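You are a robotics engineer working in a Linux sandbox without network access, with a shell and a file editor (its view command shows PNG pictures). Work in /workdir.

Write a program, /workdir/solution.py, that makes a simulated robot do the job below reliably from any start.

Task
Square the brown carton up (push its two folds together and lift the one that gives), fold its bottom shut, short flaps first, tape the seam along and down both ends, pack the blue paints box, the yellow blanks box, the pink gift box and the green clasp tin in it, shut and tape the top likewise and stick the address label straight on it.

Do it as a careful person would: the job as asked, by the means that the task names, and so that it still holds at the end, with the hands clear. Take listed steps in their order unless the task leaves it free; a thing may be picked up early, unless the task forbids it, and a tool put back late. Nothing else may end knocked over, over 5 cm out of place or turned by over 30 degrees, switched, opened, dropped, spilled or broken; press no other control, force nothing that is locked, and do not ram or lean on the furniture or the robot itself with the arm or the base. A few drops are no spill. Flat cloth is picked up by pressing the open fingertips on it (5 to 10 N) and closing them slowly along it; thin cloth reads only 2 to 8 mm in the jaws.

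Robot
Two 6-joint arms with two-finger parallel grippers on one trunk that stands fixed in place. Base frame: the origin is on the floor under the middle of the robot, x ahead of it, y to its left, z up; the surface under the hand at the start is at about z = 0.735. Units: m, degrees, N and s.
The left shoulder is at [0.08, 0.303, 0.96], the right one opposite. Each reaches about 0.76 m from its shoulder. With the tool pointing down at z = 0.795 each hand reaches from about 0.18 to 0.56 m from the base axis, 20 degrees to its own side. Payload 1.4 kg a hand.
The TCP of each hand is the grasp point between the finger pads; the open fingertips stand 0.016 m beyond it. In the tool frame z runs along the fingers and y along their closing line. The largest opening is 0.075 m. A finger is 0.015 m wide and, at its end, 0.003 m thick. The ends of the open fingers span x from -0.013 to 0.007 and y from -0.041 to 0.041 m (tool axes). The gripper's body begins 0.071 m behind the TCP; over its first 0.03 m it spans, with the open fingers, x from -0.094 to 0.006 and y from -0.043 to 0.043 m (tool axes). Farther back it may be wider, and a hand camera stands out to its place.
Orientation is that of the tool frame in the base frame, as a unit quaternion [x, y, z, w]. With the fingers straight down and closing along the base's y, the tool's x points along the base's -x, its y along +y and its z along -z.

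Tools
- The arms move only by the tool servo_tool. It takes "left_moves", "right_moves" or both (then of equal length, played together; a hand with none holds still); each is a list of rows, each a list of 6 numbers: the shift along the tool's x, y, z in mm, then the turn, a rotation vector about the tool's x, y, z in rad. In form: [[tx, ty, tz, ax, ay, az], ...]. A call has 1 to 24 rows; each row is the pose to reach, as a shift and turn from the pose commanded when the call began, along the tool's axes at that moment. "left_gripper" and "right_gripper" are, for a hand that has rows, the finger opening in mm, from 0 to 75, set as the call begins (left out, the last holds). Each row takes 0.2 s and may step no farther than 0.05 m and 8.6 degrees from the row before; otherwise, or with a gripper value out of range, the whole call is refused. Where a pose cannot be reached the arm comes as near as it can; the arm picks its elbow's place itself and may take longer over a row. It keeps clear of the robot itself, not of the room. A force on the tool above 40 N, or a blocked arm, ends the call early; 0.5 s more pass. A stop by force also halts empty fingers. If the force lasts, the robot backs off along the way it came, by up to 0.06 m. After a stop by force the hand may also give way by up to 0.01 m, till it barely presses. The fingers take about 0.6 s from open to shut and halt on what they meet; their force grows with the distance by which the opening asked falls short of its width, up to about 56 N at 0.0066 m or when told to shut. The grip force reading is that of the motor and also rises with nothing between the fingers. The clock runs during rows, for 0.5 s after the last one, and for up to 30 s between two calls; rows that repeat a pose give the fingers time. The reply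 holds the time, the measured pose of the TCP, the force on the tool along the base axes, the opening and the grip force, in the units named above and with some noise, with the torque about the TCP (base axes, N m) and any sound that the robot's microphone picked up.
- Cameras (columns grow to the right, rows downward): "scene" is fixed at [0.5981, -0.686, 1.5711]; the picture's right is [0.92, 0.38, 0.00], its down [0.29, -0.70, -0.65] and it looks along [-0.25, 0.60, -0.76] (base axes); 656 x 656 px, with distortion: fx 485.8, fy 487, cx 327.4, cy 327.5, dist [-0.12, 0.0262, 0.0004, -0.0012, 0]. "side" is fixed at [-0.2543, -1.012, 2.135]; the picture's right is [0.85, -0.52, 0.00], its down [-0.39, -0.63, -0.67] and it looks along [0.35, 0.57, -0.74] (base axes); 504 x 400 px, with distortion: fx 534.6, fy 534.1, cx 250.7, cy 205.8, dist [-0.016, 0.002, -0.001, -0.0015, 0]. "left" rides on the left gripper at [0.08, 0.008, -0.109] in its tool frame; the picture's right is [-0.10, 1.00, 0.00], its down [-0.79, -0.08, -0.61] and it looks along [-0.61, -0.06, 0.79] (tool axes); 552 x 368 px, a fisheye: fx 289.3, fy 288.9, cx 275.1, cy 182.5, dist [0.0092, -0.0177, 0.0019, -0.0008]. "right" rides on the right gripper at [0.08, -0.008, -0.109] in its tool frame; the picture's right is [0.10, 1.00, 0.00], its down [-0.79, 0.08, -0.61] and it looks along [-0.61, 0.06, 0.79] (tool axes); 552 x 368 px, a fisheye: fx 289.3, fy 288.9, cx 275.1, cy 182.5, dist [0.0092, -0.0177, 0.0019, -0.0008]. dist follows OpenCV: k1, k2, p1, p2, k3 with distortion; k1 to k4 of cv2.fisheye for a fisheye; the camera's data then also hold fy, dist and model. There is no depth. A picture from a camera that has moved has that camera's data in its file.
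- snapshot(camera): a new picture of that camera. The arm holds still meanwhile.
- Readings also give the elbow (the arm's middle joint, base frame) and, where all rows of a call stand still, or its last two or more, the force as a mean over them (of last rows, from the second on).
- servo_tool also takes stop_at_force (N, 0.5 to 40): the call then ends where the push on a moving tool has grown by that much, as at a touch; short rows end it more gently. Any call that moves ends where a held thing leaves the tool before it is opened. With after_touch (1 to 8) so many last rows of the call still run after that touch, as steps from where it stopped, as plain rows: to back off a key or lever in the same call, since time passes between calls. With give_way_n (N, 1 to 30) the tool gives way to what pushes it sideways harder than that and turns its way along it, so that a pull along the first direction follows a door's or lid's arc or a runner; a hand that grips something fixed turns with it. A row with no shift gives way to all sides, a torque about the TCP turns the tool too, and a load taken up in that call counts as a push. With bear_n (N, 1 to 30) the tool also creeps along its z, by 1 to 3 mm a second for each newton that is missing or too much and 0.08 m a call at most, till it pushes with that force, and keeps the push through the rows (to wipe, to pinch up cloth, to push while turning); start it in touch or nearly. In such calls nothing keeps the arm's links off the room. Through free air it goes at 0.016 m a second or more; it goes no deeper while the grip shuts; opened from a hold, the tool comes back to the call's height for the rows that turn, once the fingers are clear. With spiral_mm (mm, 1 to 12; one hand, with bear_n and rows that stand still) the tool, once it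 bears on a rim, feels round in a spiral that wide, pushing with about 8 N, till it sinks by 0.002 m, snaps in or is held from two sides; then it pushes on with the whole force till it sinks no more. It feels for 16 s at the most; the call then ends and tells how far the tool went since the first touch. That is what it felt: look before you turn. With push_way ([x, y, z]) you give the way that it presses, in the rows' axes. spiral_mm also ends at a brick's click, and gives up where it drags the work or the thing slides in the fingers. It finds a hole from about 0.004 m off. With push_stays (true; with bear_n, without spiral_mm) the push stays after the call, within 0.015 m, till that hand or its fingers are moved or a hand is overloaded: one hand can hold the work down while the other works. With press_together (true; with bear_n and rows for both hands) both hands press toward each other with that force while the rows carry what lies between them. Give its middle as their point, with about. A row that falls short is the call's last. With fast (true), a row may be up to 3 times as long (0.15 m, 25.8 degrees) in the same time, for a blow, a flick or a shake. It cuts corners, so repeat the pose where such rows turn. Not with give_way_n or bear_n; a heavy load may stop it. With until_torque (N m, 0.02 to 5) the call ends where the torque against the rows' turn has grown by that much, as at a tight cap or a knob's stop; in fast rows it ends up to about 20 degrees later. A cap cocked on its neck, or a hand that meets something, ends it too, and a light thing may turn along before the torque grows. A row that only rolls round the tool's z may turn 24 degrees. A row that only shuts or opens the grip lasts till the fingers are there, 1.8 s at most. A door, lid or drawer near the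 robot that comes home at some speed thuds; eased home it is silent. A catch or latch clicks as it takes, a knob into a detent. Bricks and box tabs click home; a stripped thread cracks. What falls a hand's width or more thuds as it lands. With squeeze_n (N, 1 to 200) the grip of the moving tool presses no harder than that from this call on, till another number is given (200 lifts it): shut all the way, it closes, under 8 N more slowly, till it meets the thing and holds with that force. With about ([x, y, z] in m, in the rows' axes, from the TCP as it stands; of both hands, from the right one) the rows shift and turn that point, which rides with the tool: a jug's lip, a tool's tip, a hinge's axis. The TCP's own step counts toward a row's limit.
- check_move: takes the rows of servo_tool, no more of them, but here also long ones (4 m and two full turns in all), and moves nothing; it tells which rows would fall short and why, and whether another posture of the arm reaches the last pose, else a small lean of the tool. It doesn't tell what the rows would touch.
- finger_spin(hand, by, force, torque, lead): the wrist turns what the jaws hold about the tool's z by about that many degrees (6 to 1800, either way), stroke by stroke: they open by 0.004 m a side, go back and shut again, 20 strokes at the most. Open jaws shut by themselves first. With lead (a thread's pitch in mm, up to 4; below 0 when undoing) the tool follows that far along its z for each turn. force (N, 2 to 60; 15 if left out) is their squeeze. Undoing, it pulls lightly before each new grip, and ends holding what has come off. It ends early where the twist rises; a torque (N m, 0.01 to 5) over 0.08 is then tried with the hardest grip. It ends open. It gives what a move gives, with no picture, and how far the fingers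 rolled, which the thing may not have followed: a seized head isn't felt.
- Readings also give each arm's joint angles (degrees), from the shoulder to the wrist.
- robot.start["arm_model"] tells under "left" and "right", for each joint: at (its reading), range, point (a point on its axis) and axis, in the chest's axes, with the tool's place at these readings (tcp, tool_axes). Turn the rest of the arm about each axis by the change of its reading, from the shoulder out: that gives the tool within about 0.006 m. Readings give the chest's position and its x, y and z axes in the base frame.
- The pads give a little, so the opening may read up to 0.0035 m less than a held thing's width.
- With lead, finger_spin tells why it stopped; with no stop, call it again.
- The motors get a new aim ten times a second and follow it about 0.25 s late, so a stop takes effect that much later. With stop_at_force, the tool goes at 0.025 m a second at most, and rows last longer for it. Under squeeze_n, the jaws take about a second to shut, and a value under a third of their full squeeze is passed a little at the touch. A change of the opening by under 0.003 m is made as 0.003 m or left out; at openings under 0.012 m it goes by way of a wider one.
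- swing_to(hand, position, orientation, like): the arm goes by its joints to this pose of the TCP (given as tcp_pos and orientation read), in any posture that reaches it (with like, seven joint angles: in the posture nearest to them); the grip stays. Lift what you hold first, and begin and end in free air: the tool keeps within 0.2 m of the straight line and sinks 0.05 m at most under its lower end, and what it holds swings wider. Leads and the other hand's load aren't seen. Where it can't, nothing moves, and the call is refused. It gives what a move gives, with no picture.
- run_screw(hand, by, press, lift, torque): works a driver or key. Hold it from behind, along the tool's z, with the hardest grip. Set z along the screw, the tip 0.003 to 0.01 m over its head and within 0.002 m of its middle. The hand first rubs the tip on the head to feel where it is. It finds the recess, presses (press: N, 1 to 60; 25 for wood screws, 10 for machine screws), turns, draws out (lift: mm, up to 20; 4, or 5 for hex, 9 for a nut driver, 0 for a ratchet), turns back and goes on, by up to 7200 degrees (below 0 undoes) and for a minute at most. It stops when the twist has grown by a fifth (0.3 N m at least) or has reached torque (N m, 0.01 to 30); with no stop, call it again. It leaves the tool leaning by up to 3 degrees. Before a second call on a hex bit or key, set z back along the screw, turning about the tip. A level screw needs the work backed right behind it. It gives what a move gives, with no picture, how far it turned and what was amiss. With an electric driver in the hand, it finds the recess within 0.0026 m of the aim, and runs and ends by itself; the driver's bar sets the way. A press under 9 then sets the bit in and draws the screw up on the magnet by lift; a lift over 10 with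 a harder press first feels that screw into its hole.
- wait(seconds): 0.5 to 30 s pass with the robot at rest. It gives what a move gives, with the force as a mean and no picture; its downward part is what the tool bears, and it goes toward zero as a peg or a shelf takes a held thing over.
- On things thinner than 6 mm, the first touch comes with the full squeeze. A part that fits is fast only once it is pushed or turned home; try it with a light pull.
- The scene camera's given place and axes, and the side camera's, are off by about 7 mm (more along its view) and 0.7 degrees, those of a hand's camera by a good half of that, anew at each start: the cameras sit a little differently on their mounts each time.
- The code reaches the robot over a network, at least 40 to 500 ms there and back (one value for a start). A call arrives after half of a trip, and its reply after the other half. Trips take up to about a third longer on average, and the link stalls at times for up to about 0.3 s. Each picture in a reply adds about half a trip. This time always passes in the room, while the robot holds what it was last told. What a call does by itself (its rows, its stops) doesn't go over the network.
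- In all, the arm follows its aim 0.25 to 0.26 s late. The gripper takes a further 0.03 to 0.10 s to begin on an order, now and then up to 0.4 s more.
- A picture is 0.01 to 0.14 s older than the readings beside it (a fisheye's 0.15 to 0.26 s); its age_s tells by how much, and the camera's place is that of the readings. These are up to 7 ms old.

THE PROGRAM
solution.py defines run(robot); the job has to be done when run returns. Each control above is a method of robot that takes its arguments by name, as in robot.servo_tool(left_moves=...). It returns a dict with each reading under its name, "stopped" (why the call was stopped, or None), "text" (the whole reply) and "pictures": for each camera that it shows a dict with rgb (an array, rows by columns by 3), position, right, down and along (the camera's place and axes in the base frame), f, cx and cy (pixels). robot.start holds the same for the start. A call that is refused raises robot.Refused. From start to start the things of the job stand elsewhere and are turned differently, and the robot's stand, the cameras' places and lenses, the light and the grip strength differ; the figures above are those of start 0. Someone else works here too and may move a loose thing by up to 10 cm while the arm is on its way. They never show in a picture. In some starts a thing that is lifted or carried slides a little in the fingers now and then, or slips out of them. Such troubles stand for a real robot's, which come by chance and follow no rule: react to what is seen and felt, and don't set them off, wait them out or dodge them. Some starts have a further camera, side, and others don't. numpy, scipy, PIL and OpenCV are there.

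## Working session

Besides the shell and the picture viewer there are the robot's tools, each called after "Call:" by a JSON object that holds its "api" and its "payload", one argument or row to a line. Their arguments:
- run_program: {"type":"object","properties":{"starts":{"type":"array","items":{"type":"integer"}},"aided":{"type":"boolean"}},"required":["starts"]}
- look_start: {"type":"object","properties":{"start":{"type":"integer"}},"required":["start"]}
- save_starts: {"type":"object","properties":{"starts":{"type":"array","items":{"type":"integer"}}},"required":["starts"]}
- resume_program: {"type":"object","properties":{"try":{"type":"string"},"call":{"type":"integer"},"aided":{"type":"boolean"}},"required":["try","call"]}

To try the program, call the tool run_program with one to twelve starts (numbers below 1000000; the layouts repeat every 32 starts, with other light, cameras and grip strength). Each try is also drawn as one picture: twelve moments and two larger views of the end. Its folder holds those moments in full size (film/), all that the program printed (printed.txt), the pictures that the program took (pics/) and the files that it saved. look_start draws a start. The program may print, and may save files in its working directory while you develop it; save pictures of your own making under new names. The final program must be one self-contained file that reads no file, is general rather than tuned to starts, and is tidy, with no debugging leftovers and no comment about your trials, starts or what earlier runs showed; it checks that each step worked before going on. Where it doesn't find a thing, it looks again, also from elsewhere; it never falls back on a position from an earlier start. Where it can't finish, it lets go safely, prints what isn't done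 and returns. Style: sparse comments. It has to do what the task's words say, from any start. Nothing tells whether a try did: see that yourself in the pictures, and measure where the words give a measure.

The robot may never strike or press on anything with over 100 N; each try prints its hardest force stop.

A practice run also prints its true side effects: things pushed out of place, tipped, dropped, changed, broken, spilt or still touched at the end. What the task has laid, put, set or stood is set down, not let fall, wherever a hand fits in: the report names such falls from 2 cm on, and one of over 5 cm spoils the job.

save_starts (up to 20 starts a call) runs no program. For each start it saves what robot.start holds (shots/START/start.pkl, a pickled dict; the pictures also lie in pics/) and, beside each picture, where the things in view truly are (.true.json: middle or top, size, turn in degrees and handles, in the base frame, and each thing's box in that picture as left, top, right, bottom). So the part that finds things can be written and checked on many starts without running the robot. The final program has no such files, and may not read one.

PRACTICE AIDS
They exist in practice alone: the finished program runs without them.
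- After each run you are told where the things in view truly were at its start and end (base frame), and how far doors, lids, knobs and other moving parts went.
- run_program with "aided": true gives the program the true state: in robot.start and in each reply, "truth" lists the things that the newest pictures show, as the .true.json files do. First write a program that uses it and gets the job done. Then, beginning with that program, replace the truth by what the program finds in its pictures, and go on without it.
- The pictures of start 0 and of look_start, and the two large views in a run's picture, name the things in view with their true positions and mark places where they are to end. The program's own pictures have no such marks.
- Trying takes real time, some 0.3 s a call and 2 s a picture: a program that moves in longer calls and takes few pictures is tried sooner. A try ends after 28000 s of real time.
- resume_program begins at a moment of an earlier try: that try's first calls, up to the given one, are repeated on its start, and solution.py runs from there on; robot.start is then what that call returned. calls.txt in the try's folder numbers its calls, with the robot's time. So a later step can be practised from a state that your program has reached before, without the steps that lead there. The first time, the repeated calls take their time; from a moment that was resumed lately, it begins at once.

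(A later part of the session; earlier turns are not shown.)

```bash
cd /workdir; cat dev/eyes.py dev/see.py
```

```text
from things import *
import itertools
from scipy.optimize import least_squares
from harness import say, traceback, keep  #dbg

CAMERA_SPREAD = vec(7, 7, 12, 0.7, 0.7, 0.7)
TRUNK = np.array([(x, y, 0.92, 0.075) for x in (-0.04, 0.05) for y in np.linspace(-0.36, 0.36, 13)]
                 + [(0, 0, z, 0.05) for z in np.arange(1, 1.7, 0.05)])
# For each thing: the tint, height and size of the patch to look for, and by how many degrees it can be turned unnoticed.
SIGNS = {tint: (tint, size[2] / 2, 0.018, 0 if size[0] == size[1] else 180) for tint, size in GOODS.items()}
SIGNS.update(flat=('card', 0.01, 0.08, 360), gun=('red', 0.054, 0.025, 360), label=('white', LABEL_HIGH, 0.025, 360))
WORDS = {'flat': 'carton', 'gun': 'tape gun', 'label': 'address label', 'blue': 'blue paints box', 'yellow': 'yellow blanks box',
         'pink': 'pink gift box', 'green': 'green clasp tin'}


def loose(x):
    return frame((x[0], x[1], TABLE + x[3]), rz(x[2]) @ rx(x[4]) @ ry(x[5]))


def loose_numbers(T):
    yaw, a, b = Rot.from_matrix(T[:3, :3]).as_euler('ZXY', degrees=True)
    return vec(T[0, 3], T[1, 3], yaw, T[2, 3] - TABLE, a, b)


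def from_above(pics, tint, points):
    """The mean match of a tint at each of these points, and whether any picture shows it."""
    flat = points.reshape(-1, 3)
    shown = np.array([pic.shows(flat) for pic in pics])
    match = sum(sample(pic.tint(tint), pic.pixel(flat)) * s for pic, s in zip(pics, shown)) / shown.sum(0).clip(1)
    return match.reshape(points.shape[:2]), shown.any(0).reshape(points.shape[:2])


class Eyes(Rig):
    """The rig with its cameras, and where they last saw each thing as x, y and yaw."""

    def __init__(self, robot):
        super().__init__(robot)
        pictures = robot.start['pictures']
        self.scene, self.askew = View(pictures['scene']).T, np.zeros(6)
        self.mounts = {arm: inv(arm.read) @ View(pictures[arm.name]).T for arm in self.arms}
        self.casts, self.seen = {}, {}
        self.near, self.right, self.left = 0.2, -0.7, 0.7

    def bulk(self, arm, q):
        joints = forward(arm.side, q)[1]
        return np.vstack([arm.shape()(q), np.c_[np.linspace(joints[0], joints[2], 8), np.full(8, 0.04)]]) + (0, 0, 0, 0.012)

    def look(self, name):
        data = self.call('snapshot', camera=name)['pictures'][name]
        own = next((arm for arm in self.arms if arm.name == name), None)
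        blind = [self.bulk(arm, arm.link(arm.motor, arm.way)) for arm in self.arms if arm is not own] + [TRUNK]
        if own:
            blind.append(placed(own.pose, np.vstack([hand_balls(own.width)[:30], own.cargo])) + (0, 0, 0, 0.002))
            T = own.pose @ self.mounts[own] @ twist(own.error[19:] * MM_DEG)
        else:
            T = self.scene @ twist(self.askew * MM_DEG)
        pic = Picture(data, T, np.vstack(blind), self.casts.get(name))
        self.casts[name] = pic.cast
        self.robot.saw(name, pic)  #dbg
        return pic

    def stand_aside(self, points, arms):
        """Draw these arms back to where they hide least of the points from the fixed cameras."""
        goals = {}
        for arm in arms:
            def cost(q):
                balls = self.bulk(arm, q)
                hidden = behind(self.scene[:3, 3], points, balls).mean()
                return hidden + 3e-4 * abs(q[0] - arm.aim[0]) + 10 * (self.space.ruler()(balls[:-8]) < 0.01)

            q = min((vec(arm.side * h, -12, 101, 78, 0, 0) for h in (0, 30, 60, 90, 110)), key=cost)
            if np.abs(q - arm.aim).max() > 5:
                goals[arm] = arm.stand(arm.error) @ forward(arm.side, q)[0]
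        if goals:
            self.travel(goals)

    def roomy(self, arm, width=None, without=()):
        """A test of whether a pose is in reach by so many degrees and free by so many metres."""
        ruler, balls, other = self.space.ruler(without, TABLE - 1), arm.shape(width), self.other(arm).balls()

        def test(T, room, gap):
            if arm.room(T) < room:
                return False
            spheres = balls(arm.angles(T))
            return min(ruler(spheres), arm_gap(spheres, other)) > gap and (spheres[:, 2] - spheres[:, 3]).min() > TABLE
        return test

    def find(self, name, pics):
        """Search all the table for a thing."""
        tint, high, size, period = SIGNS[name]
        points = grid(np.arange(self.near, self.near + 0.6, 0.01), np.arange(self.right, self.left, 0.01), TABLE + high)

        def blurred(tint, by):
            return cv2.GaussianBlur(from_above(pics, tint, points)[0], (0, 0), by * size / 0.01)

        score = blurred(tint, 1) * blurred('dark', 2) if name == 'label' else blurred(tint, 1) - blurred(tint, 2)
        peaks = np.nonzero((score == cv2.dilate(score, np.ones((7, 7)))) & (score > 0.3 * score.max()) & (score > 0.01))
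        fits = []
        for p in points[peaks][np.argsort(-score[peaks])[:3]]:
            for first in (0, 180)[:1 + (period > 180)]:
                x = seek(pics, SHAPES[name], vec(p[0], p[1], first), 0.025 + size / 2, range(-90, 90, 12) if period else (0,))
                fits += [self.refit(name, pics, x + (0, 0, flip), 0.012) for flip in (0, 180)[:1 + (name == 'flat')]]
        return max(fits, key=lambda fit: fit.count * fit.support, default=None)

    def refit(self, name, pics, x, shift):
        turns = SIGNS[name][3] > 0
        x = seek(pics, SHAPES[name], x, shift, (-8, -4, 0, 4, 8) if turns else (0,))
        return Fit(pics, SHAPES[name], x, (0.02, 0.02, 10 * turns))

    def viewpoints(self, arm, target, count):
        """Poses as unlike each other as may be from which a hand's camera sees the target."""
        chance, roomy, poses = np.random.default_rng(1), self.roomy(arm), []
        for _ in range(1500):
            R = rz(chance.uniform(-130, 130)) @ ry(chance.uniform(-60, 15)) @ rx(chance.uniform(-35, 35)) @ DOWN
            eye = target - R @ unit((-0.4, 0, 0.92)) * chance.uniform(0.24, 0.34)
            T = frame(eye - R @ self.mounts[arm][:3, 3], R)
            if eye[2] - target[2] > 0.19 and roomy(T, 8, 0.025):
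                poses.append(T)
        angles = np.array([arm.angles(T) for T in poses]) * (1, 1, 1, 1, 1, 0.5)
        chosen = [int(np.argmin(np.abs(angles - angles.mean(0)).sum(1)))] if poses else []
        while 0 < len(chosen) < min(count, len(poses)):
            chosen.append(int(cdist(angles, angles[chosen]).min(1).argmax()))
        return [poses[i] for i in chosen]

    def sighting(self, name, arm=None):
        """Where a camera makes the flat carton appear, with the whitening for that."""
        pic, shape = self.look(name), SHAPES['flat'].posed(loose)
        x = seek([pic], shape, np.r_[self.seen['flat'], 0, 0, 0], 0.06, range(-9, 10, 3))
        fit = Fit([pic], shape, x, (0.03, 0.03, 5, 0.02, 4, 4), (14, 9, 6, 4, 3, 2.5) if arm else (6, 4, 3, 2.5))
        say('  sighting', name, fit.x, round(fit.support, 2), fit.count)  #dbg
        if fit.support < 0.55 or fit.count < 50:
            return []
        floor = vec(1e-3, 1e-3, 0.25, 1e-3, 0.3, 0.3) * (1 if arm else 0.5)
        white = np.linalg.inv(np.linalg.cholesky(np.linalg.inv(fit.sureness + 1e-6 * np.eye(6)) + np.diag(floor ** 2)))
        return [(name, pic.T, (arm.motor, arm.way) if arm else None, fit.x, white)]

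    def adjust(self, sightings):
        """Settle the errors of arms and cameras so that all sightings agree on the flat carton."""
        arms = {arm.name: arm for arm in self.arms}
        means, spreads = np.r_[ERROR_MEAN, ERROR_MEAN, np.zeros(6)], np.r_[ERROR_SPREAD, ERROR_SPREAD, CAMERA_SPREAD]

        def errors(z):
            return dict(zip(('left', 'right', 'scene'), np.split(means + z[3:] * spreads, [len(ERROR_MEAN), 2 * len(ERROR_MEAN)])))

        def misses(z):
            e, carton, out = errors(z), planar(z[:3]), [z[3:]]
            for name, assumed, joints, x, white in sightings:
                if joints:
                    T = arms[name].hand(*joints, e[name]) @ self.mounts[arms[name]] @ twist(e[name][19:] * MM_DEG)
                else:
                    T = self.scene @ twist(e[name] * MM_DEG)
                d = loose_numbers(assumed @ inv(T) @ carton) - x
                d = white @ np.r_[d[:2], wrap(d[2]), d[3:]]
                out.append(d / (1 + d @ d / 30) ** 0.25)
            return np.concatenate(out)

        z = least_squares(misses, np.r_[self.seen['flat'], np.zeros(len(spreads))], x_scale='jac', max_nfev=12).x
        say('  adjusted', z[:3], 'misses', np.linalg.norm(misses(z)[len(spreads):].reshape(-1, 6), axis=1).round(1), 'prior', (z[3:] ** 2).sum().round())  #dbg
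        self.seen['flat'], self.space['flat'] = z[:3], bulk_of('flat', z[:3])
        self.L.error, self.R.error, self.askew = errors(z).values()
        for arm in self.arms:
            arm.aim = arm.link(arm.motor, arm.way)

    def measure_table(self, pic):
        """Find the table's edges, and fence off the wall at its left end."""
        xs, ys = np.arange(0.1, 0.95, 0.005), np.arange(-0.8, 0.8, 0.005)
        points = grid(xs, ys, TABLE)
        table, shown = from_above([pic], 'table', points)

        def extent(values, axis):
            bare = (table.sum(axis) > 0.3 * shown.sum(axis)) & (shown.sum(axis) > 12)
            return values[cv2.morphologyEx(bare.astype(np.uint8), cv2.MORPH_OPEN, np.ones((5, 1))).ravel() > 0][[0, -1]]

        self.near, (self.right, self.left) = extent(xs, 1)[0], extent(ys, 0)
        self.space['wall'] = [(frame((0.5, self.left + 0.1, 1)), (1, 0.1, 1))]

    def fence_board(self, pic):
        """Fence off the board at the back of the table, whose foot lies just before its lowest row of drawings."""
        points = grid(np.arange(self.near + 0.3, 0.95, 0.005), np.arange(-0.4, 0.4, 0.005), TABLE)
        prints = points[from_above([pic], 'card', points)[0] > 0.3]
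        known, rays = stacked([box for name, x in self.seen.items() for box in bulk_of(name, x)]), pic.T[:3, 3] - prints
        for high in (0, 0.03, 0.06):
            free = box_gaps(prints + rays * high / rays[:, 2:], *known) > 0.018
            prints, rays = prints[free], rays[free]
        prints = prints[(cdist(prints, prints) < 0.012).sum(1) > 9]
        board, half = frame((self.near + 0.42, 0, TABLE)), 0.4
        if len(prints) > 60:
            first = prints[np.argsort(prints[:, 0])[:len(prints) // 2]].mean(0)
            R = max((rz(a) for a in range(-16, 17, 2)), key=lambda R: ((prints - first) @ R)[:, 0].min())
            depth, across, _ = (prints @ R).T
            row = across[depth < depth.min() + 0.04]
            board, half = frame(R @ (depth.min() - 0.025, (row.min() + row.max()) / 2, TABLE), R), max(0.23, 0.42 - np.ptp(row) / 2 - 0.03)
        self.space['board'] = [(board @ frame(R=ry(15)) @ frame((0.1, 0, 0.15)), (0.1, half, 0.17))]

    def note_down(self, name, fit, least=0.6, shown=0.55):
        """Keep what was seen of a thing if enough of its outline bears it out."""
        if fit is None or fit.support < least or fit.count < 25 or fit.shown < shown:
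            say('  not', name, fit and (fit.x, round(fit.support, 2), fit.count, round(fit.shown, 2)))  #dbg
            return False
        self.seen[name], self.space[name] = vec(*fit.x[:2], wrap(fit.x[2])), bulk_of(name, fit.x)
        self.robot.judge(name, fit)  #dbg
        return True

    def peer(self, arm, target):
        """A picture from the hand's camera, taken from as nearly above the target as the arm can get."""
        roomy, best = self.roomy(arm), (-np.inf, None)
        facing = heading(target - (0.06, 0.3 * arm.side, 0))
        for yaw, pitch, off, far in itertools.product((0, -30, 30), (-15, 0, 15, 30), (15, 28, 42), (0.27, 0.34)):
            R = down(facing + yaw, pitch)
            T = frame(target - R @ (ry(-off)[:, 2] * far + self.mounts[arm][:3, 3]), R)
            if roomy(T, 5, 0.03):
                best = max(best, (-abs(pitch + off) - abs(yaw) / 4 - 100 * far + min(off, 28), T), key=lambda b: b[0])
        if best[1] is None:
            return None
        self.travel({arm: best[1]})
        self.settle(arm, tolerance=1)
        return self.look(arm.name)

    def search(self, name, pic=None):
        """Find a thing with the scene camera, else with the hands' from one place after another."""
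        fit = self.find(name, [pic or self.look('scene')])
        if self.note_down(name, fit, 0.72 if name in GOODS else 0.55):
            return
        hints = [fit.x[:2]] if fit and fit.count > 5 else []
        hints += [self.seen[name][:2]] if name in self.seen else []
        for x, y in hints + [(self.near + x, y) for y in (0.35, 0.1, -0.15, -0.4) for x in (0.1, 0.3)]:
            arm = self.L if y > 0 else self.R
            pic = None if arm.held or arm.push.any() else self.peer(arm, vec(x, y, TABLE))
            if pic and self.note_down(name, self.find(name, [pic])):
                return
            if pic:
                self.stand_aside(vec(x, y, TABLE)[None], [arm])
                if self.note_down(name, self.find(name, [self.look('scene')]), 0.72 if name in GOODS else 0.55):
                    return
        raise Failure(f'the {WORDS[name]} cannot be found')

    def get_bearings(self):
        """Learn the errors of arms and cameras from views of the flat carton, then find everything."""
        self.space['unknown'] = [(frame((0.6, 0, TABLE)), (0.42, 1, 0.095)), (frame((0.75, 0, 1)), (0.13, 0.4, 0.1))]
        self.space['wall'] = [(frame((0.5, 0.6, 1)), (1, 0.1, 1))]
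        table = grid(np.linspace(0.25, 0.7, 10), np.linspace(-0.5, 0.5, 21), TABLE).reshape(-1, 3)
        self.stand_aside(table, self.arms)
        self.search('flat')
        sightings = self.sighting('scene')
        for arm in self.arms:
            for T in self.viewpoints(arm, vec(*self.seen['flat'][:2], TABLE), 9):
                self.travel({arm: T})
                self.settle(arm, tolerance=1)
                sightings += self.sighting(arm.name, arm)
            self.stand_aside(table, [arm])
        before = self.seen['flat']
        self.search('flat')
        if np.abs((self.seen['flat'] - before) / (0.005, 0.005, 1.5)).max() > 1:
            raise Failure('the carton was moved')
        if any(sum(s[0] == name for s in sightings) < least for name, least in (('scene', 1), ('left', 3), ('right', 3))):
            raise Failure('the cameras do not see the carton')
        self.adjust(sightings)
        pic = self.look('scene')
        self.measure_table(pic)
        for name in ('label', 'gun', *GOODS):
            self.search(name, pic)
        self.fence_board(pic)
        del self.space['unknown']
from rig import *

# Hue, its tolerance and the saturations at which a tint begins to count and counts fully, against the table's grey.
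TINTS = {'card': (58, 13, 0.18, 0.31), 'tape': (62, 12, 0.48, 0.66), 'roll': (58, 16, 0.07, 0.2), 'red': (11, 13, 0.12, 0.3), 'pink': (-14, 13, 0.08, 0.2),
         'yellow': (81, 9, 0.2, 0.4), 'green': (140, 15, 0.23, 0.36), 'blue': (212, 25, 0.06, 0.14)}


def ramp(x, low, high):
    return np.clip((x - low) / (high - low), 0, 1)


def units(v):
    return v / (np.linalg.norm(v, axis=-1, keepdims=True) + 1e-12)


def grid(xs, ys, z=0.0):
    return np.stack(np.broadcast_arrays(np.asarray(xs)[:, None], np.asarray(ys)[None], z), -1).astype(float)


def sample(image, uv):
    places = np.asarray(uv, np.float32).reshape(-1, 2)
    padded = np.resize(places, (len(places) // 1000 + 1, 1000, 2))
    values = cv2.remap(image, padded, None, cv2.INTER_LINEAR, borderMode=cv2.BORDER_REPLICATE)
    return values.reshape(-1, *image.shape[2:])[:len(places)].reshape(uv.shape[:-1] + image.shape[2:])


def behind(eye, P, balls):
    """Which of the points these spheres hide from the eye."""
    centres, hidden = balls[:, :3] - eye, [np.zeros(0, bool)]
    for first in range(0, len(P), 4000):
        rays = P[first:first + 4000] - eye
        along = units(rays) @ centres.T
        reached = np.clip(along, 0, np.linalg.norm(rays, axis=1, keepdims=True))
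        hidden.append(((centres ** 2).sum(1) + reached * (reached - 2 * along) < balls[:, 3] ** 2).any(1))
    return np.concatenate(hidden)


class Picture(View):
    """A view with its colours told against the table's, and the spheres of the robot that may hide things in it."""

    def __init__(self, data, T, blind, cast=None):
        super().__init__(data)
        self.T, self.blind, self.maps = T, blind, {}
        smooth = cv2.GaussianBlur(self.rgb.astype(np.float32), (0, 0), 0.7) + 4
        chroma, grey = -np.diff(np.log(smooth), axis=2), smooth.mean(2)
        table = grid(np.linspace(0.3, 0.75, 40), np.linspace(-0.55, 0.5, 80), TABLE).reshape(-1, 3)
        uv = self.pixel(table[self.shows(table)])
        tints, greys = sample(chroma, uv), sample(grey, uv)
        self.cast = vec(0.03, 0.03) if cast is None else cast
        for radius in (0.16, 0.08, 0.05, 0.035, 0.035) if cast is None else (0.035,):
            plain = (np.abs(tints - self.cast).max(1) < radius) & (greys > 70)
            if cast is None and plain.any():
                self.cast = np.median(tints[plain], 0)
        self.grey = grey / (np.median(greys[plain]) if plain.sum() > 20 else 160)
        self.chroma = chroma - self.cast.astype(np.float32)
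        self.colour = np.dstack([grey, -2 * np.diff(smooth, axis=2)])

    def tint(self, name):
        if name not in self.maps:
            a, b = self.chroma[..., 0], self.chroma[..., 1]
            strength = np.hypot(a, b)
            if name in TINTS:
                hue, off, low, high = TINTS[name]
                match = ramp(np.abs(wrap(np.degrees(np.arctan2(b, a)) - hue)), off + 4, off - 4) * ramp(strength, low, high)
                match *= ramp(self.grey, 0.15, 0.3)
            else:
                low, high = {'white': (0.7, 1.35), 'dark': (0.7, 0.5), 'table': (0.4, 0.6)}[name]
                match = ramp(self.grey, low, high) * ramp(strength, *{'table': (0.1, 0.05)}.get(name, (0.35, 0.2)))
            self.maps[name] = match.astype(np.float32)
        return self.maps[name]

    def shows(self, P):
        eye, uv = self.T[:3, 3], self.pixel(P)
        framed = (units(P - eye) @ self.T[:3, 2] > 0.3) & (uv > 3).all(1) & (uv < (self.w - 4, self.h - 4)).all(1)
        return framed & ~behind(eye, P, self.blind)


def polygon(corners, size=16):
    return np.array(list(corners) + [corners[-1]] * (size - len(corners)), float)


def prism(tint, rim, low, high):
    rim = np.asarray(rim, float)
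    sides = [[(*a, low), (*b, low), (*b, high), (*a, high)] for a, b in zip(rim, np.roll(rim, -1, 0))]
    return [(tint, face) for face in sides + [[(*p, z) for p in rim] for z in (low, high)]]


def oblong(x0, x1, y0, y1):
    return [(x0, y0), (x1, y0), (x1, y1), (x0, y1)]


def circle(x, y, r):
    return [(x + 1.013 * r * np.cos(a), y + 1.013 * r * np.sin(a)) for a in np.arange(16) * np.pi / 8]


def planar(x, z=TABLE):
    return frame((x[0], x[1], z), rz(x[2]))


class Shape:
    """Convex faces with their tints; corners(x) places them by parameters that begin with x, y and yaw."""

    def __init__(self, faces, corners=None):
        size = max(len(face) for _, face in faces)
        self.tints = np.array([tint for tint, _ in faces])
        self.faces = np.array([polygon(face, size) for _, face in faces])
        self.corners = corners or (lambda x: at(planar(x), self.faces))

    def posed(self, pose):
        return Shape(list(zip(self.tints, self.faces)), lambda x: at(pose(x), self.faces))


class Outline:
    """Points on those edges of a shape that a picture should show."""

    def __init__(self, pic, shape, x, gap=4):
        self.pic, faces, eye = pic, shape.corners(x), pic.T[:3, 3]
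        edges = np.roll(faces, -1, 1) - faces
        middles, normals = faces.mean(1), units(np.cross(edges[:, 0], edges[:, 1]))
        inward = np.cross(normals[:, None], edges)
        pitch = np.linalg.norm(middles.mean(0) - eye) / pic.f[0]
        lengths = np.linalg.norm(edges, axis=2)
        counts = np.ceil(lengths / max(gap * pitch, lengths.sum() / 900)).astype(int).ravel()
        index = np.repeat(np.arange(counts.size), counts)
        share = ((np.arange(len(index)) - (np.cumsum(counts) - counts)[index] + 0.5) / counts[index])[:, None]
        f, k = np.divmod(index, faces.shape[1])
        P = faces[f, k] + share * edges[f, k]
        out = units(np.cross(edges[f, k], P - eye))
        out *= np.sign((out * (P - middles[f])).sum(1, keepdims=True)) * np.linalg.norm(P - eye, axis=1, keepdims=True) / pic.f[0]

        def first(Q):
            depth = ((middles - eye) * normals).sum(1) / ((Q - eye) @ normals.T + 1e-12)
            hits = eye + depth.T[..., None] * (Q - eye)
            within = (hits @ inward.transpose(0, 2, 1) - (faces * inward).sum(2)[:, None] > -1e-12).all(2).T
            depth = np.where(within & (depth > 0), depth, np.inf)
            return np.where(depth.min(1) < np.inf, depth.argmin(1), -1), depth.min(1)

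        (inner, _), (outer, depth) = first(P - 1.5 * out), first(P + 1.5 * out)
        alike = (outer >= 0) & (shape.tints[outer] == shape.tints[f])
        bent = np.abs((normals[outer] * normals[f]).sum(1)) < 0.8
        keep = (inner == f) & (depth > 0.985) & (~alike | bent)
        self.whole = (keep & ~alike).sum()
        keep &= pic.shows(P) & pic.shows(P + 3 * out)
        self.f, self.k, self.share, self.alike = f[keep], k[keep], share[keep], alike[keep]
        self.tints, self.P = shape.tints[self.f], P[keep]
        self.uv = pic.pixel(self.P)
        along = pic.pixel(self.P + 1e-3 * units(edges[f, k][keep])) - self.uv
        self.normal = units(along[:, ::-1] * (1, -1))
        self.normal *= np.sign(((pic.pixel(self.P + out[keep]) - self.uv) * self.normal).sum(1, keepdims=True))

    def pixels(self, faces):
        a, b = faces[self.f, self.k], faces[self.f, (self.k + 1) % faces.shape[1]]
        return self.pic.pixel(a + self.share * (b - a))

    def evidence(self, uv):
        found = np.zeros(uv.shape[:-1], np.float32)
        for tint in set(self.tints):
            found[self.tints == tint] = sample(self.pic.tint(tint), uv[self.tints == tint])
        return found

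    def measure(self, reach):
        """How many pixels outside each point the picture's edge lies, and whether one was found."""
        steps = np.arange(-reach - 2.5, reach + 2.6, 0.5)
        line = self.uv[:, None] + self.normal[:, None] * steps[:, None]
        colour, tint = sample(self.pic.colour, line), self.evidence(line)
        before, after = colour[:, 2:-8] + colour[:, 4:-6], colour[:, 6:-4] + colour[:, 8:-2]
        step = np.linalg.norm(before - after, axis=2)
        contrast = step / np.maximum(before[..., 0], after[..., 0]).clip(120)
        gate = tint[:, :-10] * np.where(self.alike[:, None], tint[:, 10:], 1 - 0.75 * tint[:, 10:])
        peak = (step > np.roll(step, 1, 1)) & (step >= np.roll(step, -1, 1))
        peak[:, [0, -1]] = False
        steps = steps[5:-5]
        score = peak * gate * np.minimum(contrast, 0.25) * (1 - 0.4 * (steps / reach) ** 2)
        i, best = np.arange(len(line)), score.argmax(1).clip(1, len(steps) - 2)
        a, b, c = (step[i, best + d] for d in (-1, 0, 1))
        offset = steps[best] + np.clip(0.25 * (a - c) / np.minimum(a - 2 * b + c, -1e-6), -0.25, 0.25)
        return offset, (score[i, best] > 0.045) & (~self.alike | (reach < 4))


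def seek(pics, shape, x, shift, turns):
    """The best of all shifts and these turns of a shape, by its tint inside its outline and the lack of it outside."""
    moves = grid(*[np.linspace(-shift, shift, 1 + 2 * min(9, int(shift / 0.004 + 1)))] * 2).reshape(-1, 3)
    best = (-np.inf, x)
    for yaw in turns:
        trial, score = np.r_[x[:2], x[2] + yaw, x[3:]], np.zeros(len(moves))
        for pic in pics:
            edge = Outline(pic, shape, trial)
            if len(edge.P):
                spacing = max(1.0, shift / 18 * pic.f[0] / np.linalg.norm(edge.P.mean(0) - pic.T[:3, 3]))
                uv = pic.pixel(edge.P[:, None] + moves)
                for d in (1.3 * spacing, 3 * spacing + 1):
                    across = d * edge.normal[:, None]
                    score += (edge.evidence(uv - across) - edge.evidence(uv + across))[~edge.alike].sum(0)
        best = max(best, (score.max(), np.r_[trial[:2] + moves[score.argmax(), :2], trial[2:]]), key=lambda b: b[0])
    return best[1]


def likeness(pic, shape, x):
    """How much of a shape's outline has its tint inside and not outside."""
    edge = Outline(pic, shape, x)
    inside, outside = (edge.evidence(edge.uv + d * edge.normal)[~edge.alike] for d in (-2, 3))
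    return (inside - outside - 0.35).sum()


class Fit:
    """A shape's parameters drawn onto the edges in pictures; support is the share of its outline that they bear out."""

    def __init__(self, pics, shape, x, spread, reaches=(6, 4, 3, 2.5), prior=None):
        x, spread = np.array(x, float), np.array(spread, float)
        prior, free = x.copy() if prior is None else prior, np.nonzero(spread)[0]
        for reach in reaches:
            nudged = [shape.corners(x + 1e-3 * spread[i] * (np.arange(len(x)) == i)) for i in free]
            parts, whole = [], 1
            for pic in pics:
                edge = Outline(pic, shape, x)
                slopes = np.array([((edge.pixels(c) - edge.uv) * edge.normal).sum(1) * 1e3 for c in nudged]).T
                parts.append((slopes, *edge.measure(reach), ~edge.alike))
                whole += edge.whole
            slopes, offset, found, rim = (np.concatenate(p) for p in zip(*parts))
            step, lag = np.zeros(len(free)), (prior - x)[free] / spread[free]
            for scale in np.geomspace(reach, max(0.6, reach / 5), 8):
                weight = 0.5 * found / (1 + ((offset - slopes @ step) / scale) ** 2)
                self.sureness = slopes.T * weight @ slopes
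                step = np.linalg.solve(self.sureness + np.eye(len(free)), slopes.T * weight @ offset + lag)
            x[free] += step * spread[free]
        self.x, self.sureness = x, self.sureness / np.outer(spread[free], spread[free])
        self.count = int((found & rim & (np.abs(offset - slopes @ step) < 1.5)).sum())
        self.support, self.shown = self.count / max(rim.sum(), 12), rim.sum() / whole
```

```bash
cd /workdir; cat dev/kin.py; sed -n '/checkpoint 191/,$p' runs/061_start58/log.txt | cut -c1-260 | head -90; grep -n "^2[12][0-9] " runs/061_start58/trace.txt | cut -c1-250
```

```text
from geo import *

UPPER, FORE, CRANK, NECK = 0.264, 0.2522, 13.76, 0.074
WRIST = vec(-0.044, 0, -0.1664)
LOW, HIGH = vec(-140, -86, 4, -86, -86, -116), vec(140, 116, 173, 86, 86, 116)


def forward(side, q):
    """Tool pose and the six joint axes (point, direction) for the angles heading, shoulder, elbow, pitch, yaw, roll."""
    base = vec(0.06, 0.3 * side, 0.96)
    H = rz(q[0])
    n = H[:, 1]
    shoulder = base + 0.02 * H[:, 0]
    elbow = shoulder + UPPER * (H @ ry(q[1]))[:, 2]
    knuckle = elbow + FORE * (H @ ry(q[1] + q[2] - CRANK))[:, 2]
    N = H @ ry(q[1] + q[2] + q[3])
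    wrist = knuckle + NECK * N[:, 2]
    R = N @ rx(-q[4]) @ rz(q[5])
    points = np.array([base, shoulder, elbow, knuckle, wrist, wrist])
    axes = np.array([(0, 0, 1), n, n, n, -N[:, 0], R[:, 2]])
    return frame(wrist - R @ WRIST, R), points, axes


def inverse(side, T):
    """Joint angles for a tool pose and how many degrees they stay off their ends (negative: out of reach)."""
    w = at(T, WRIST) - vec(0.06, 0.3 * side, 0.96)
    h = heading(w)
    H = rz(h)
    R, w = H.T @ T[:3, :3], H.T @ w
    pitch = np.degrees(np.arctan2(R[0, 2], R[2, 2])) % 360
    pitch -= 360 * (pitch > 300)
    yaw = np.degrees(np.arcsin(np.clip(R[1, 2], -1, 1)))
    roll = np.degrees(np.arctan2(R[1, 0], R[1, 1]))
    a, b = w[0] - 0.02 - NECK * np.sin(np.radians(pitch)), w[2] - NECK * np.cos(np.radians(pitch))
    c = (a * a + b * b - UPPER ** 2 - FORE ** 2) / (2 * UPPER * FORE)
    bend = np.arccos(np.clip(c, -1, 1))
    shoulder = np.degrees(np.arctan2(a, b) - np.arctan2(FORE * np.sin(bend), UPPER + FORE * np.cos(bend)))
    elbow = np.degrees(bend) + CRANK
    q = vec(h, shoulder, elbow, pitch - shoulder - elbow, yaw, roll)
    room = min((q - LOW).min(), (HIGH - q).min(), (0.96 - c) * 150)
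    return q, room


def joints_of(side, read):
    return vec(-side * read[0], read[1], read[3], read[4], side * (read[5] - 90), -side * read[6])


def jacobian(side, q, point=None):
    T, P, A = forward(side, q)
    return np.hstack([np.cross(A, (T[:3, 3] if point is None else point) - P), A]).T
== checkpoint 191 short
193 carton [ 0.436 -0.009] [114.   2.  91.  94.  -5.   0.] 0.83/141 shown 0.99 | C[0.504, 0.021, 0.861] y115 t90 bbfk=-5.1 bwk=91.9 lbf=92.7 lw=88.1 rbf=92.7 rw=88.1
194 carton [ 0.436 -0.009] [114.   2.  91.  94.  -5.   0.] 0.84/142 shown 0.99 | C[0.504, 0.021, 0.861] y115 t90 bbfk=-5.1 bwk=91.9 lbf=92.7 lw=88.1 rbf=92.7 rw=88.1
198 pinch l lag [-0. -0. -3.] P [-0.  1.  1.] r lag [ 0. -2.  1.] P [ 1.  1. -1.] C[0.502, 0.02, 0.861] y114 t90 bbfk=-5.1 bwk=92.3 lbf=92.6 lw=87.7 rbf=92.7 rw=87.7
201 4 l lag [ 3.  1. -4.] P [-5. -1. -0.] r lag [2. 2. 6.] P [ 4.  2. -1.] C[0.508, 0.021, 0.861] y115 t88 bbfk=14.8 bwk=92.6 fbf=3.7 lbf=92.6 lw=87.4 rbf=92.7 rw=87.4
203 6 l lag [ 2.  0. -4.] P [-7. -1.  0.] r lag [1. 1. 3.] P [ 5.  2. -1.] C[0.508, 0.021, 0.861] y115 t88 bbfk=14.7 bwk=92.6 fbf=3.7 lbf=92.6 lw=87.4 rbf=92.7 rw=87.4
205 8 l lag [ 2.  1. -4.] P [-9. -2. -0.] r lag [ 5.  3. 10.] P [ 6.  3. -0.] C[0.508, 0.021, 0.861] y115 t88 bbfk=16.2 bwk=92.6 fbf=3.7 lbf=92.6 lw=87.4 rbf=92.7 rw=87.4
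207 40 l lag [ 3.  1. -4.] P [-4.  0.  1.] r lag [ 5.  6. 16.] P [ 3.  1. -4.] C[0.509, 0.022, 0.861] y115 t90 bbfk=33.8 bwk=92.6 lbf=92.6 lw=87.4 rbf=92.7 rw=87.4
209 65 l lag [ 4.  1. -3.] P [-3.  1.  1.] r lag [ 7.  7. 17.] P [ 2.  1. -5.] C[0.509, 0.022, 0.861] y115 t90 bbfk=56.4 bwk=92.6 lbf=92.6 lw=87.4 rbf=92.7 rw=87.4
211 90 l lag [ 4.  1. -4.] P [-2.  1.  1.] r lag [11.  9. 13.] P [-2. -1. -3.] C[0.509, 0.022, 0.861] y115 t90 bbfk=83.1 bwk=92.3 ftf=4.3 lbf=92.6 lw=87.6 rbf=92.7 rw=87.7
214 twist l lag [ 0.  0. -2.] P [-2.  1.  0.] C[0.501, 0.021, 0.861] y115 t90 bbfk=90.5 btfk=3.8 bwk=90.8 fbf=37.3 lbf=92.9 lw=89.2 rbf=94.4 rw=89.2
217 carton [ 0.432 -0.011] [114.   0.  90.  90.  90.  26.] 0.96/90 shown 0.69 | C[0.499, 0.02, 0.861] y115 t90 bbfk=90.5 btfk=5.4 bwk=90.8 fbf=24.2 lbf=92.9 lw=89.2 rbf=94.4 rw=89.2
218 55 l lag [7. 6. 2.] P [-2. -3. -5.] r lag [3. 0. 1.] P [ -2.  -1. -12.] C[0.488, 0.015, 0.861] y115 t91 bbfk=90.6 btfk=13.3 bwk=90.9 fbf=38.1 ftf=-2.6 lbf=92.9 lw=89.1 rbf=94.4 rw=89.1
220 72 l lag [8. 6. 8.] P [-1. -4. -9.] r lag [3. 0. 1.] P [ -2.  -1. -12.] C[0.488, 0.015, 0.861] y115 t91 bbfk=90.6 btfk=13.4 bwk=90.9 fbf=53 ftf=-2.6 lbf=92.9 lw=89.1 rbf=94.4 rw=89.1
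222 90 l lag [14.  5. 13.] P [ -0.  -3. -12.] r lag [3. 0. 1.] P [ -2.  -1. -12.] C[0.488, 0.015, 0.861] y115 t91 bbfk=90.6 btfk=13.4 bwk=90.9 fbf=70.6 lbf=92.9 lw=89.1 rbf=94.4 rw=89.1
  [225] servo_tool stopped in row 3 (left hand): the arm was blocked (hand on something outside); the commanded pose is now the measured one []
!! tape_end (0.055,) the arm was blocked (hand on something outside)
le "/workdir/dev/rig.py", line 284, in move
    self.send(orders, **options)
    ~~~~~~~~~^^^^^^^^^^^^^^^^^^^
  File "/workdir/dev/harness.py", line 84, in send
    n=g.robot.n; aims={a:a.aim.copy() for a in orders}; plain(g,orders,jaws,**k); ok=1
                                                        ~~~~~^^^^^^^^^^^^^^^^^^^
  File "/workdir/dev/rig.py", line 254, in send
    raise Failure(r['stopped'].split(';')[0].split(': ')[-1])
rig.Failure: the arm was blocked (hand on something outside)

232 carton [ 0.426 -0.011] [116.   2.  91.  90.  52.  39.] 0.92/152 shown 0.99 | C[0.493, 0.021, 0.861] y116 t90 bbfk=53.3 bwk=91.8 fbf=40.5 lbf=92.6 lw=88.2 rbf=92.6 rw=88.2
233 carton [ 0.426 -0.011] [116.   2.  91.  93.  52.  40.] 0.94/154 shown 0.99 | C[0.493, 0.021, 0.861] y116 t90 bbfk=53.3 bwk=91.8 fbf=40.5 lbf=92.6 lw=88.2 rbf=92.6 rw=88.2
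239 pinch l lag [-4.  0. -6.] P [ 1. -0.  0.] r lag [ 0. -1. -4.] P [-1. -1.  1.] C[0.483, 0.015, 0.863] y116 t90 bbfk=53.2 bwk=92.6 fbf=39.4 lbf=92.6 lw=87.4 rbf=92.6 rw=87.4
242 52.129095437599744 l lag [-4. -0. -6.] P [-1. -1. -1.] r lag [ 2.  2. -1.] P [-0. -0. -0.] C[0.483, 0.015, 0.863] y116 t90 bbfk=65.1 bwk=92.6 fbf=39.6 lbf=92.6 lw=87.4 rbf=92.6 rw=87.4
244 65 l lag [-4. -0. -7.] P [-1. -0. -1.] r lag [-0.  2. -2.] P [ 0. -0. -1.] C[0.483, 0.015, 0.863] y116 t90 bbfk=76.8 bwk=92.6 fbf=39.7 lbf=92.6 lw=87.4 rbf=92.6 rw=87.4
246 90 l lag [-4.  0. -7.] P [ 1.  0. -1.] r lag [4. 3. 6.] P [-1. -0. -3.] C[0.483, 0.015, 0.862] y116 t90 bbfk=90.4 bwk=92.6 fbf=39.7 lbf=92.6 lw=87.4 rbf=92.6 rw=87.4
249 twist l lag [-5.  2. -7.] P [ 2. -1. -1.] C[0.482, 0.017, 0.862] y117 t90 bbfk=90.4 bwk=92.6 fbf=36.2 lbf=92.6 lw=87.4 rbf=92.6 rw=87.4
252 carton [ 0.414 -0.015] [116.   2.  90.  90.  90.  35.] 0.94/109 shown 0.74 | C[0.481, 0.017, 0.861] y117 t90 bbfk=90.4 bwk=92.6 fbf=37.5 lbf=92.6 lw=87.4 rbf=92.6 rw=87.4
253 55 l lag [ -7.   7. -10.] P [-0. -4. -4.] r lag [-2. -4. -5.] P [  0.   1. -11.] C[0.461, 0.01, 0.861] y119 t90 bbfk=90.4 btfk=5.9 bwk=92.6 fbf=53.7 ftf=-3 lbf=92.6 lw=87.4 rbf=93.1 rw=87.4
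255 72 l lag [ 3. 10.  3.] P [  1.  -6. -11.] r lag [-2. -5. -6.] P [ -0.   0. -11.] C[0.461, 0.01, 0.861] y119 t90 bbfk=90.4 btfk=6 bwk=92.6 fbf=54 ftf=-3.1 lbf=92.6 lw=87.4 rbf=93.1 rw=87.4
257 90 l lag [15. 12. 13.] P [  2.  -6. -14.] r lag [-2. -5. -6.] P [ -0.   0. -11.] C[0.46, 0.01, 0.861] y119 t90 bbfk=90.4 btfk=6.1 bwk=92.6 fbf=54.1 ftf=-3.1 lbf=92.6 lw=87.4 rbf=93.1 rw=87.4
  [259] servo_tool stopped in row 3 (left hand): the arm was blocked (hand on something outside); the commanded pose is now the measured one []
!! tape_end (0.055,) the arm was blocked (hand on something outside)
le "/workdir/dev/rig.py", line 284, in move
    self.send(orders, **options)
    ~~~~~~~~~^^^^^^^^^^^^^^^^^^^
  File "/workdir/dev/harness.py", line 84, in send
    n=g.robot.n; aims={a:a.aim.copy() for a in orders}; plain(g,orders,jaws,**k); ok=1
                                                        ~~~~~^^^^^^^^^^^^^^^^^^^
  File "/workdir/dev/rig.py", line 254, in send
    raise Failure(r['stopped'].split(';')[0].split(': ')[-1])
rig.Failure: the arm was blocked (hand on something outside)

266 carton [ 0.391 -0.026] [117.   2.  91.  90.  53.  38.] 0.86/124 shown 0.99 | C[0.459, 0.007, 0.861] y118 t90 bbfk=52.7 bwk=92.3 fbf=40.5 lbf=92.5 lw=87.7 rbf=92.6 rw=87.7
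267 carton [ 0.391 -0.026] [117.   2.  91.  90.  52.  39.] 0.89/126 shown 0.99 | C[0.459, 0.007, 0.861] y118 t90 bbfk=52.7 bwk=92.3 fbf=40.5 lbf=92.5 lw=87.7 rbf=92.6 rw=87.7
273 pinch l lag [ 0. -0. -1.] P [-0.  0.  1.] r lag [ 0. -1.  0.] P [-0.  0. -0.] C[0.457, 0.002, 0.862] y117 t90 bbfk=53.2 bwk=92.6 fbf=39.3 lbf=92.5 lw=87.4 rbf=92.6 rw=87.4
276 52.3586849684252 l lag [-1. -0. -2.] P [-2. -1. -0.] r lag [-3. -0. -6.] P [ 1.  0. -0.] C[0.458, 0.004, 0.862] y118 t90 bbfk=62.7 bwk=92.6 fbf=39.4 lbf=92.5 lw=87.4 rbf=92.6 rw=87.4
278 65 l lag [ 0.  0. -1.] P [-2. -0. -0.] r lag [-5. -2. -5.] P [ 2.  1. -3.] C[0.457, 0.004, 0.862] y118 t90 bbfk=75.2 bwk=92.6 fbf=39.5 lbf=92.5 lw=87.4 rbf=92.6 rw=87.4
280 90 l lag [ 0.  1. -2.] P [-1.  0. -0.] r lag [2. 1. 5.] P [ 0.  1. -4.] C[0.457, 0.004, 0.862] y118 t90 bbfk=90.4 bwk=92.6 fbf=39.5 lbf=92.5 lw=87.4 rbf=92.6 rw=87.4
283 twist l lag [ 1.  2. -2.] P [-1.  0. -0.] C[0.457, 0.005, 0.861] y118 t90 bbfk=90.4 bwk=92.4 fbf=37.5 lbf=92.5 lw=87.6 rbf=92.6 rw=87.6
286 carton [ 0.389 -0.029] [117.   2.  90.  90.  90.  37.] 0.88/98 shown 0.74 | C[0.456, 0.004, 0.861] y118 t90 bbfk=90.4 bwk=92.4 fbf=40 lbf=92.5 lw=87.6 rbf=92.6 rw=87.6
287 55 l lag [-6.  4. -9.] P [-1. -2. -3.] r lag [-1. -2.  1.] P [  1.   1. -14.] C[0.449, 0.001, 0.861] y118 t90 bbfk=90.4 btfk=6.9 bwk=92.4 fbf=65 lbf=92.5 lw=87.6 rbf=92.6 rw=87.6
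289 72 l lag [-13.   5. -14.] P [-0. -2. -6.] r lag [-1. -2.  1.] P [  1.   1. -14.] C[0.449, 0.001, 0.861] y118 t90 bbfk=90.4 btfk=6.9 bwk=92.4 fbf=90.4 lbf=92.5 lw=87.6 rbf=92.6 rw=87.6
291 90 l lag [-1. -1.  3.] P [  1.  -2. -11.] r lag [-1. -2.  1.] P [  1.   1. -14.] C[0.449, 0.001, 0.861] y118 t90 bbfk=90.4 btfk=6.9 bwk=92.4 fbf=90.4 lbf=92.5 lw=87.6 rbf=92.6 rw=87.6
  [294] servo_tool stopped in row 3 (left hand): the arm was blocked (hand on something outside); the commanded pose is now the measured one []
!! tape_end (0.055,) the arm was blocked (hand on something outside)
le "/workdir/dev/rig.py", line 284, in move
    self.send(orders, **options)
    ~~~~~~~~~^^^^^^^^^^^^^^^^^^^
  File "/workdir/dev/harness.py", line 84, in send
    n=g.robot.n; aims={a:a.aim.copy() for a in orders}; plain(g,orders,jaws,**k); ok=1
                                                        ~~~~~^^^^^^^^^^^^^^^^^^^
  File "/workdir/dev/rig.py", line 254, in send
    raise Failure(r['stopped'].split(';')[0].split(': ')[-1])
rig.Failure: the arm was blocked (hand on something outside)

Traceback (most recent call last):
  File "/workdir/dev/hands.py", line 22, in attempt
    return step(*args)
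  File "/workdir/dev/seal.py", line 240, in tape_end
    self.shut_long(packed)
    ~~~~~~~~~~~~~~^^^^^^^^
  File "/workdir/dev/seal.py", line 162, in shut_long
    self.move({L: on_seam(B, 50), R: R.goal}, rows=3, push={L: -16 * UP, R: NONE})
    ~~~~~~~~~^^^^^^^^^^^^^^^^^^^^^^^^^^^^^^^^^^^^^^^^^^^^^^^^^^^^^^^^^^^^^^^^^^^^^
  File "/workdir/dev/rig.py", line 284, in move
    self.send(orders, **options)
    ~~~~~~~~~^^^^^^^^^^^^^^^^^^^
  File "/workdir/dev/harness.py", line 84, in send
    n=g.robot.n; aims={a:a.aim.copy() for a in orders}; plain(g,orders,jaws,**k); ok=1
                                                        ~~~~~^^^^^^^^^^^^^^^^^^^
  File "/workdir/dev/rig.py", line 254, in send
    raise Failure(r['stopped'].split(';')[0].split(': ')[-1])
202:211 211 tape_end/shut_long/move r 3 ok q [ 41.  11. 116.  11. -11.  13.] dq [-0.  -0.2 -0.6 -3.1  0.1 -0.6] push [ 0.  0. -3.] P [-1.8 -1.2 -3.3] F [-2.4 -0.7  2.9] w 0.0702
203:211 211 tape_end/shut_long/move l 3 ok q [-15.  16. 102.  21. -40.  35.] dq [-0.1  0.3  0.4 -1.3  1.   0.2] push [-0. -0. -1.] P [-1.9  1.2  0.8] F [0.3 1.8 3.3] w 0.0026
204:213 213 shut_long/bear/move r 2 ok q [ 41.  11. 116.  11. -11.  13.] dq [-0.3  0.4 -0.6 -0.5  0.6 -0.6] push [ -0.  -0. -12.] P [ -2.1  -1.  -11.5] F [ 0.7 -0.2 12.2] w 0.0702
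205:213 213 shut_long/bear/move l 2 ok q [-15.  16. 102.  21. -40.  35.] dq [-0.1  0.3  0.4 -1.   0.2  0.2] push [0. 0. 0.] P [-1.1  1.   1. ] F [0.8 0.3 3. ] w 0.0026
206:214 214 shut_long/twist_far/move l 19 ok q [-29.   1. 134. -17. -12.  50.] dq [-0.1  0.3  0.3 -0.7  0.3 -0.4] push [-0. -0. -1.] P [-1.7  1.1  0.1] F [-0.4  0.9 -0.1] w 0.0026
207:216 216 tape_end/shut_long/move l 8 ok q [-21.   7. 114.  14. -36.  30.] dq [ 0.2  0.6 -0.2 -0.9  2.3  0.8] push [-0. -0. -1.] P [-2.8  0.5  1.2] F [-3.3  1.2 -0.7] w 0.0499
208:218 218 tape_end/shut_long/move l 3 ok q [-24.   4. 120.  10. -34.  28.] dq [ 0.6  0.1 -0.7  0.6  1.1  0.6] push [-2.1 -0.9 -3.3] P [-1.9 -3.3 -4.6] F [6.1 1.4 4.5] w 0.0502
209:220 220 tape_end/shut_long/move l 3 ok q [-25.   4. 123.   6. -33.  27.] dq [ 0.5 -0.7 -0.8  0.4  1.5  0.1] push [-1.8 -0.8 -6.2] P [-0.8 -4.1 -9.3] F [3.4 3.8 8. ] w 0.0502
210:222 222 tape_end/shut_long/move l 3 ok q [-25.   6. 127.   1. -33.  26.] dq [ 0.6 -0.6 -1.1 -0.6  1.9  0.4] push [-0.  -0.  -8.5] P [ -0.3  -2.6 -11.5] F [ 1.4  2.6 10.5] w 0.0499
211:224 224 tape_end/shut_long/move l 3 ok q [-24.   7. 125.   2. -34.  28.] dq [ 0.3  0.2 -0.4 -2.   1.8  2.2] push [ -0.  -0. -12.] P [ -3.2   0.9 -10.7] F [-1.6 -1.2 11.8] w 0.0502
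212:226 226 attempt/withdraw/move l 3 ok q [-25.   8. 120.   4. -27.  32.] dq [ 0.  -0.  -0.  -0.2  0.1  0.1] push [0. 0. 0.] P [-0.2  0.1  0.1] F [1.2 0.1 1.1] w 0.0621
213:227 227 attempt/withdraw/move l 5 ok q [-22.  -1. 116.  18. -29.  34.] dq [-0.4  1.1 -0.4  1.5  0.5 -0.1] push [0. 0. 0.] P [-0.6  1.7  3.1] F [-1.2 -1.5 -2.3] w 0.0621
214:228 228 attempt/withdraw/move r 3 ok q [ 40.  11. 115.   9. -11.  12.] dq [ 0.   0.  -0.1 -0.3 -0.   0. ] push [0. 0. 0.] P [-0.2 -0.1 -0.1] F [-1.8 -1.3  0.5] w 0.0751
215:229 229 attempt/withdraw/move r 5 ok q [ 41.   2. 111.  22. -12.  13.] dq [-0.1  0.1 -0.2 -0.1  0.1 -0.3] push [0. 0. 0.] P [-0.4 -0.   0.2] F [ 0.8  0.  -3. ] w 0.0751
```

```bash
cd /workdir; grep -n "def \|far\|Far" dev/job.py | head -60; grep -l "blocked" runs/*/log.txt runs/*/printed.txt 2>/dev/null; sed -n 222,228p runs/061_start58/calls.txt | cut -c1-400; ls runs/061_start58
```

```text
4:def note(g,t,*arms):
6:def seebox(g,s=115):
10:def tape_pass(g,B,reach,release):
12:    def go(x,z,b,F=O,**k): g.move({R:gun_at(at(B,(x,0,z+.053)),s,b)@g.grasp},push={R:F},**k)
13:    def ro(t): say(g.robot.n,t,'roller',(at(inv(B),at(R.pose,R.contact))*1000-(0,0,53)).round(0),'P',(R.pressing@B[:3,:3]).round(1))
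34:def clasp_pose(B,axis,arm,half,z,toe,lean):
38:def quarter(g,B,to,z=.03,look=True):
41:    def poses(B,a,gap,z): return {arm:arm.within(clasp_pose(B,a+90-90*arm.side,arm,half+gap+.003,z,18,35)) for arm in g.arms}
42:    def squeeze(a,F): return {arm:-arm.side*F*(rz(a)@vec(1,0,0)) for arm in g.arms}
51:def lower(g,arm,T,weight):
57:def lay_gun(g,G,hold):
60:def clasp(n,phi,toe,spin=0):
63:def pivots(g,P,s,gap=0):
66:def roll(g,P0,s,high,P1,s1):
75:def flip(g,B,W):
79:def carton_boxes(B,up=(0,0,0,0),low=(0,0,0,0)):
88:def gun_boxes(G): return [(G@frame((-.085,-.02,0)),(.07,.013,.019)),(G@frame((.038,.006,0)),(.053,.053,.029)),(G@frame((.115,-.04,0)),(.04,.023,.029))]
89:def true_space(g):
96:def load(arm,hold):
102:def pack(g,name,B,xs,y,lean,tilt,off=0):
118:def full(g):
126:def shut_short(g,B,limit):
128:    def short(a,gap=.003,r=None):
139:def shut_long(g,look):
141:    def near(a,gap=.002,r=.06): return tip(arc(H[R],a,r,.012,gap),H[R][:3,:3]@down(180,np.interp(a,(0,90),(70,45))))
142:    def far(a,tw,w=0,gap=0,r=.05,lean=55): return tip(arc(H[L],a,r,.068,gap),B[:3,:3]@rx(-tw)@down(180,lean),(-.003,w/2,.016))
144:    g.travel({L:up(far(0,0),.06),R:press(.11)},left_gripper=50,right_gripper=0); g.settle(L,R)
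145:    g.move({L:far(0,0),R:press(.042)},step=.012,push={R:-UP*2}); g.move({L:L.goal},rows=3,left_gripper=0); note(g,'pinch',L,R); snap(g)
146:    g.move({L:[far(b,b+3) for b in range(10,51,10)]+[far(38,38)]},step=.008,swing=5,push={L:-UP*3}); note(g,'twist',L,R); snap(g)
155:    g.move({L:far(35,0,.05,.002,.057)},swing=5,left_gripper=50); B=look(g); H[L]=hinge(B,'-y')
157:        g.move({L:far(a,0,.05,.002,.06)},step=.008,push={L:-normal(H[L],a)*F}); note(g,a,L,R); snap(g)
161:def why(g,goals,**w):
167:def gun_now(g):
169:def fetch(g,G):
171:def park(g,G):
173:def label(g,A,B):
174:    """A: the label, x from its free end to the far one"""
runs/008_start10/log.txt
runs/016_start10/log.txt
runs/018_start10/log.txt
runs/028_start10/log.txt
runs/036_start10/log.txt
runs/038_start10/log.txt
runs/044_start10/log.txt
runs/046_start10/log.txt
runs/050_start10/log.txt
runs/061_start58/log.txt
runs/061_start58/printed.txt
222 314.2 s servo_tool
223 314.4 s snapshot
224 315.6 s servo_tool
225 317.3 s servo_tool
226 318.6 s servo_tool
227 320.2 s servo_tool
228 321.4 s servo_tool
calls.txt
ck
film
film.png
fits
log.txt
pics
printed.txt
snaps
solution.py
trace.txt
```

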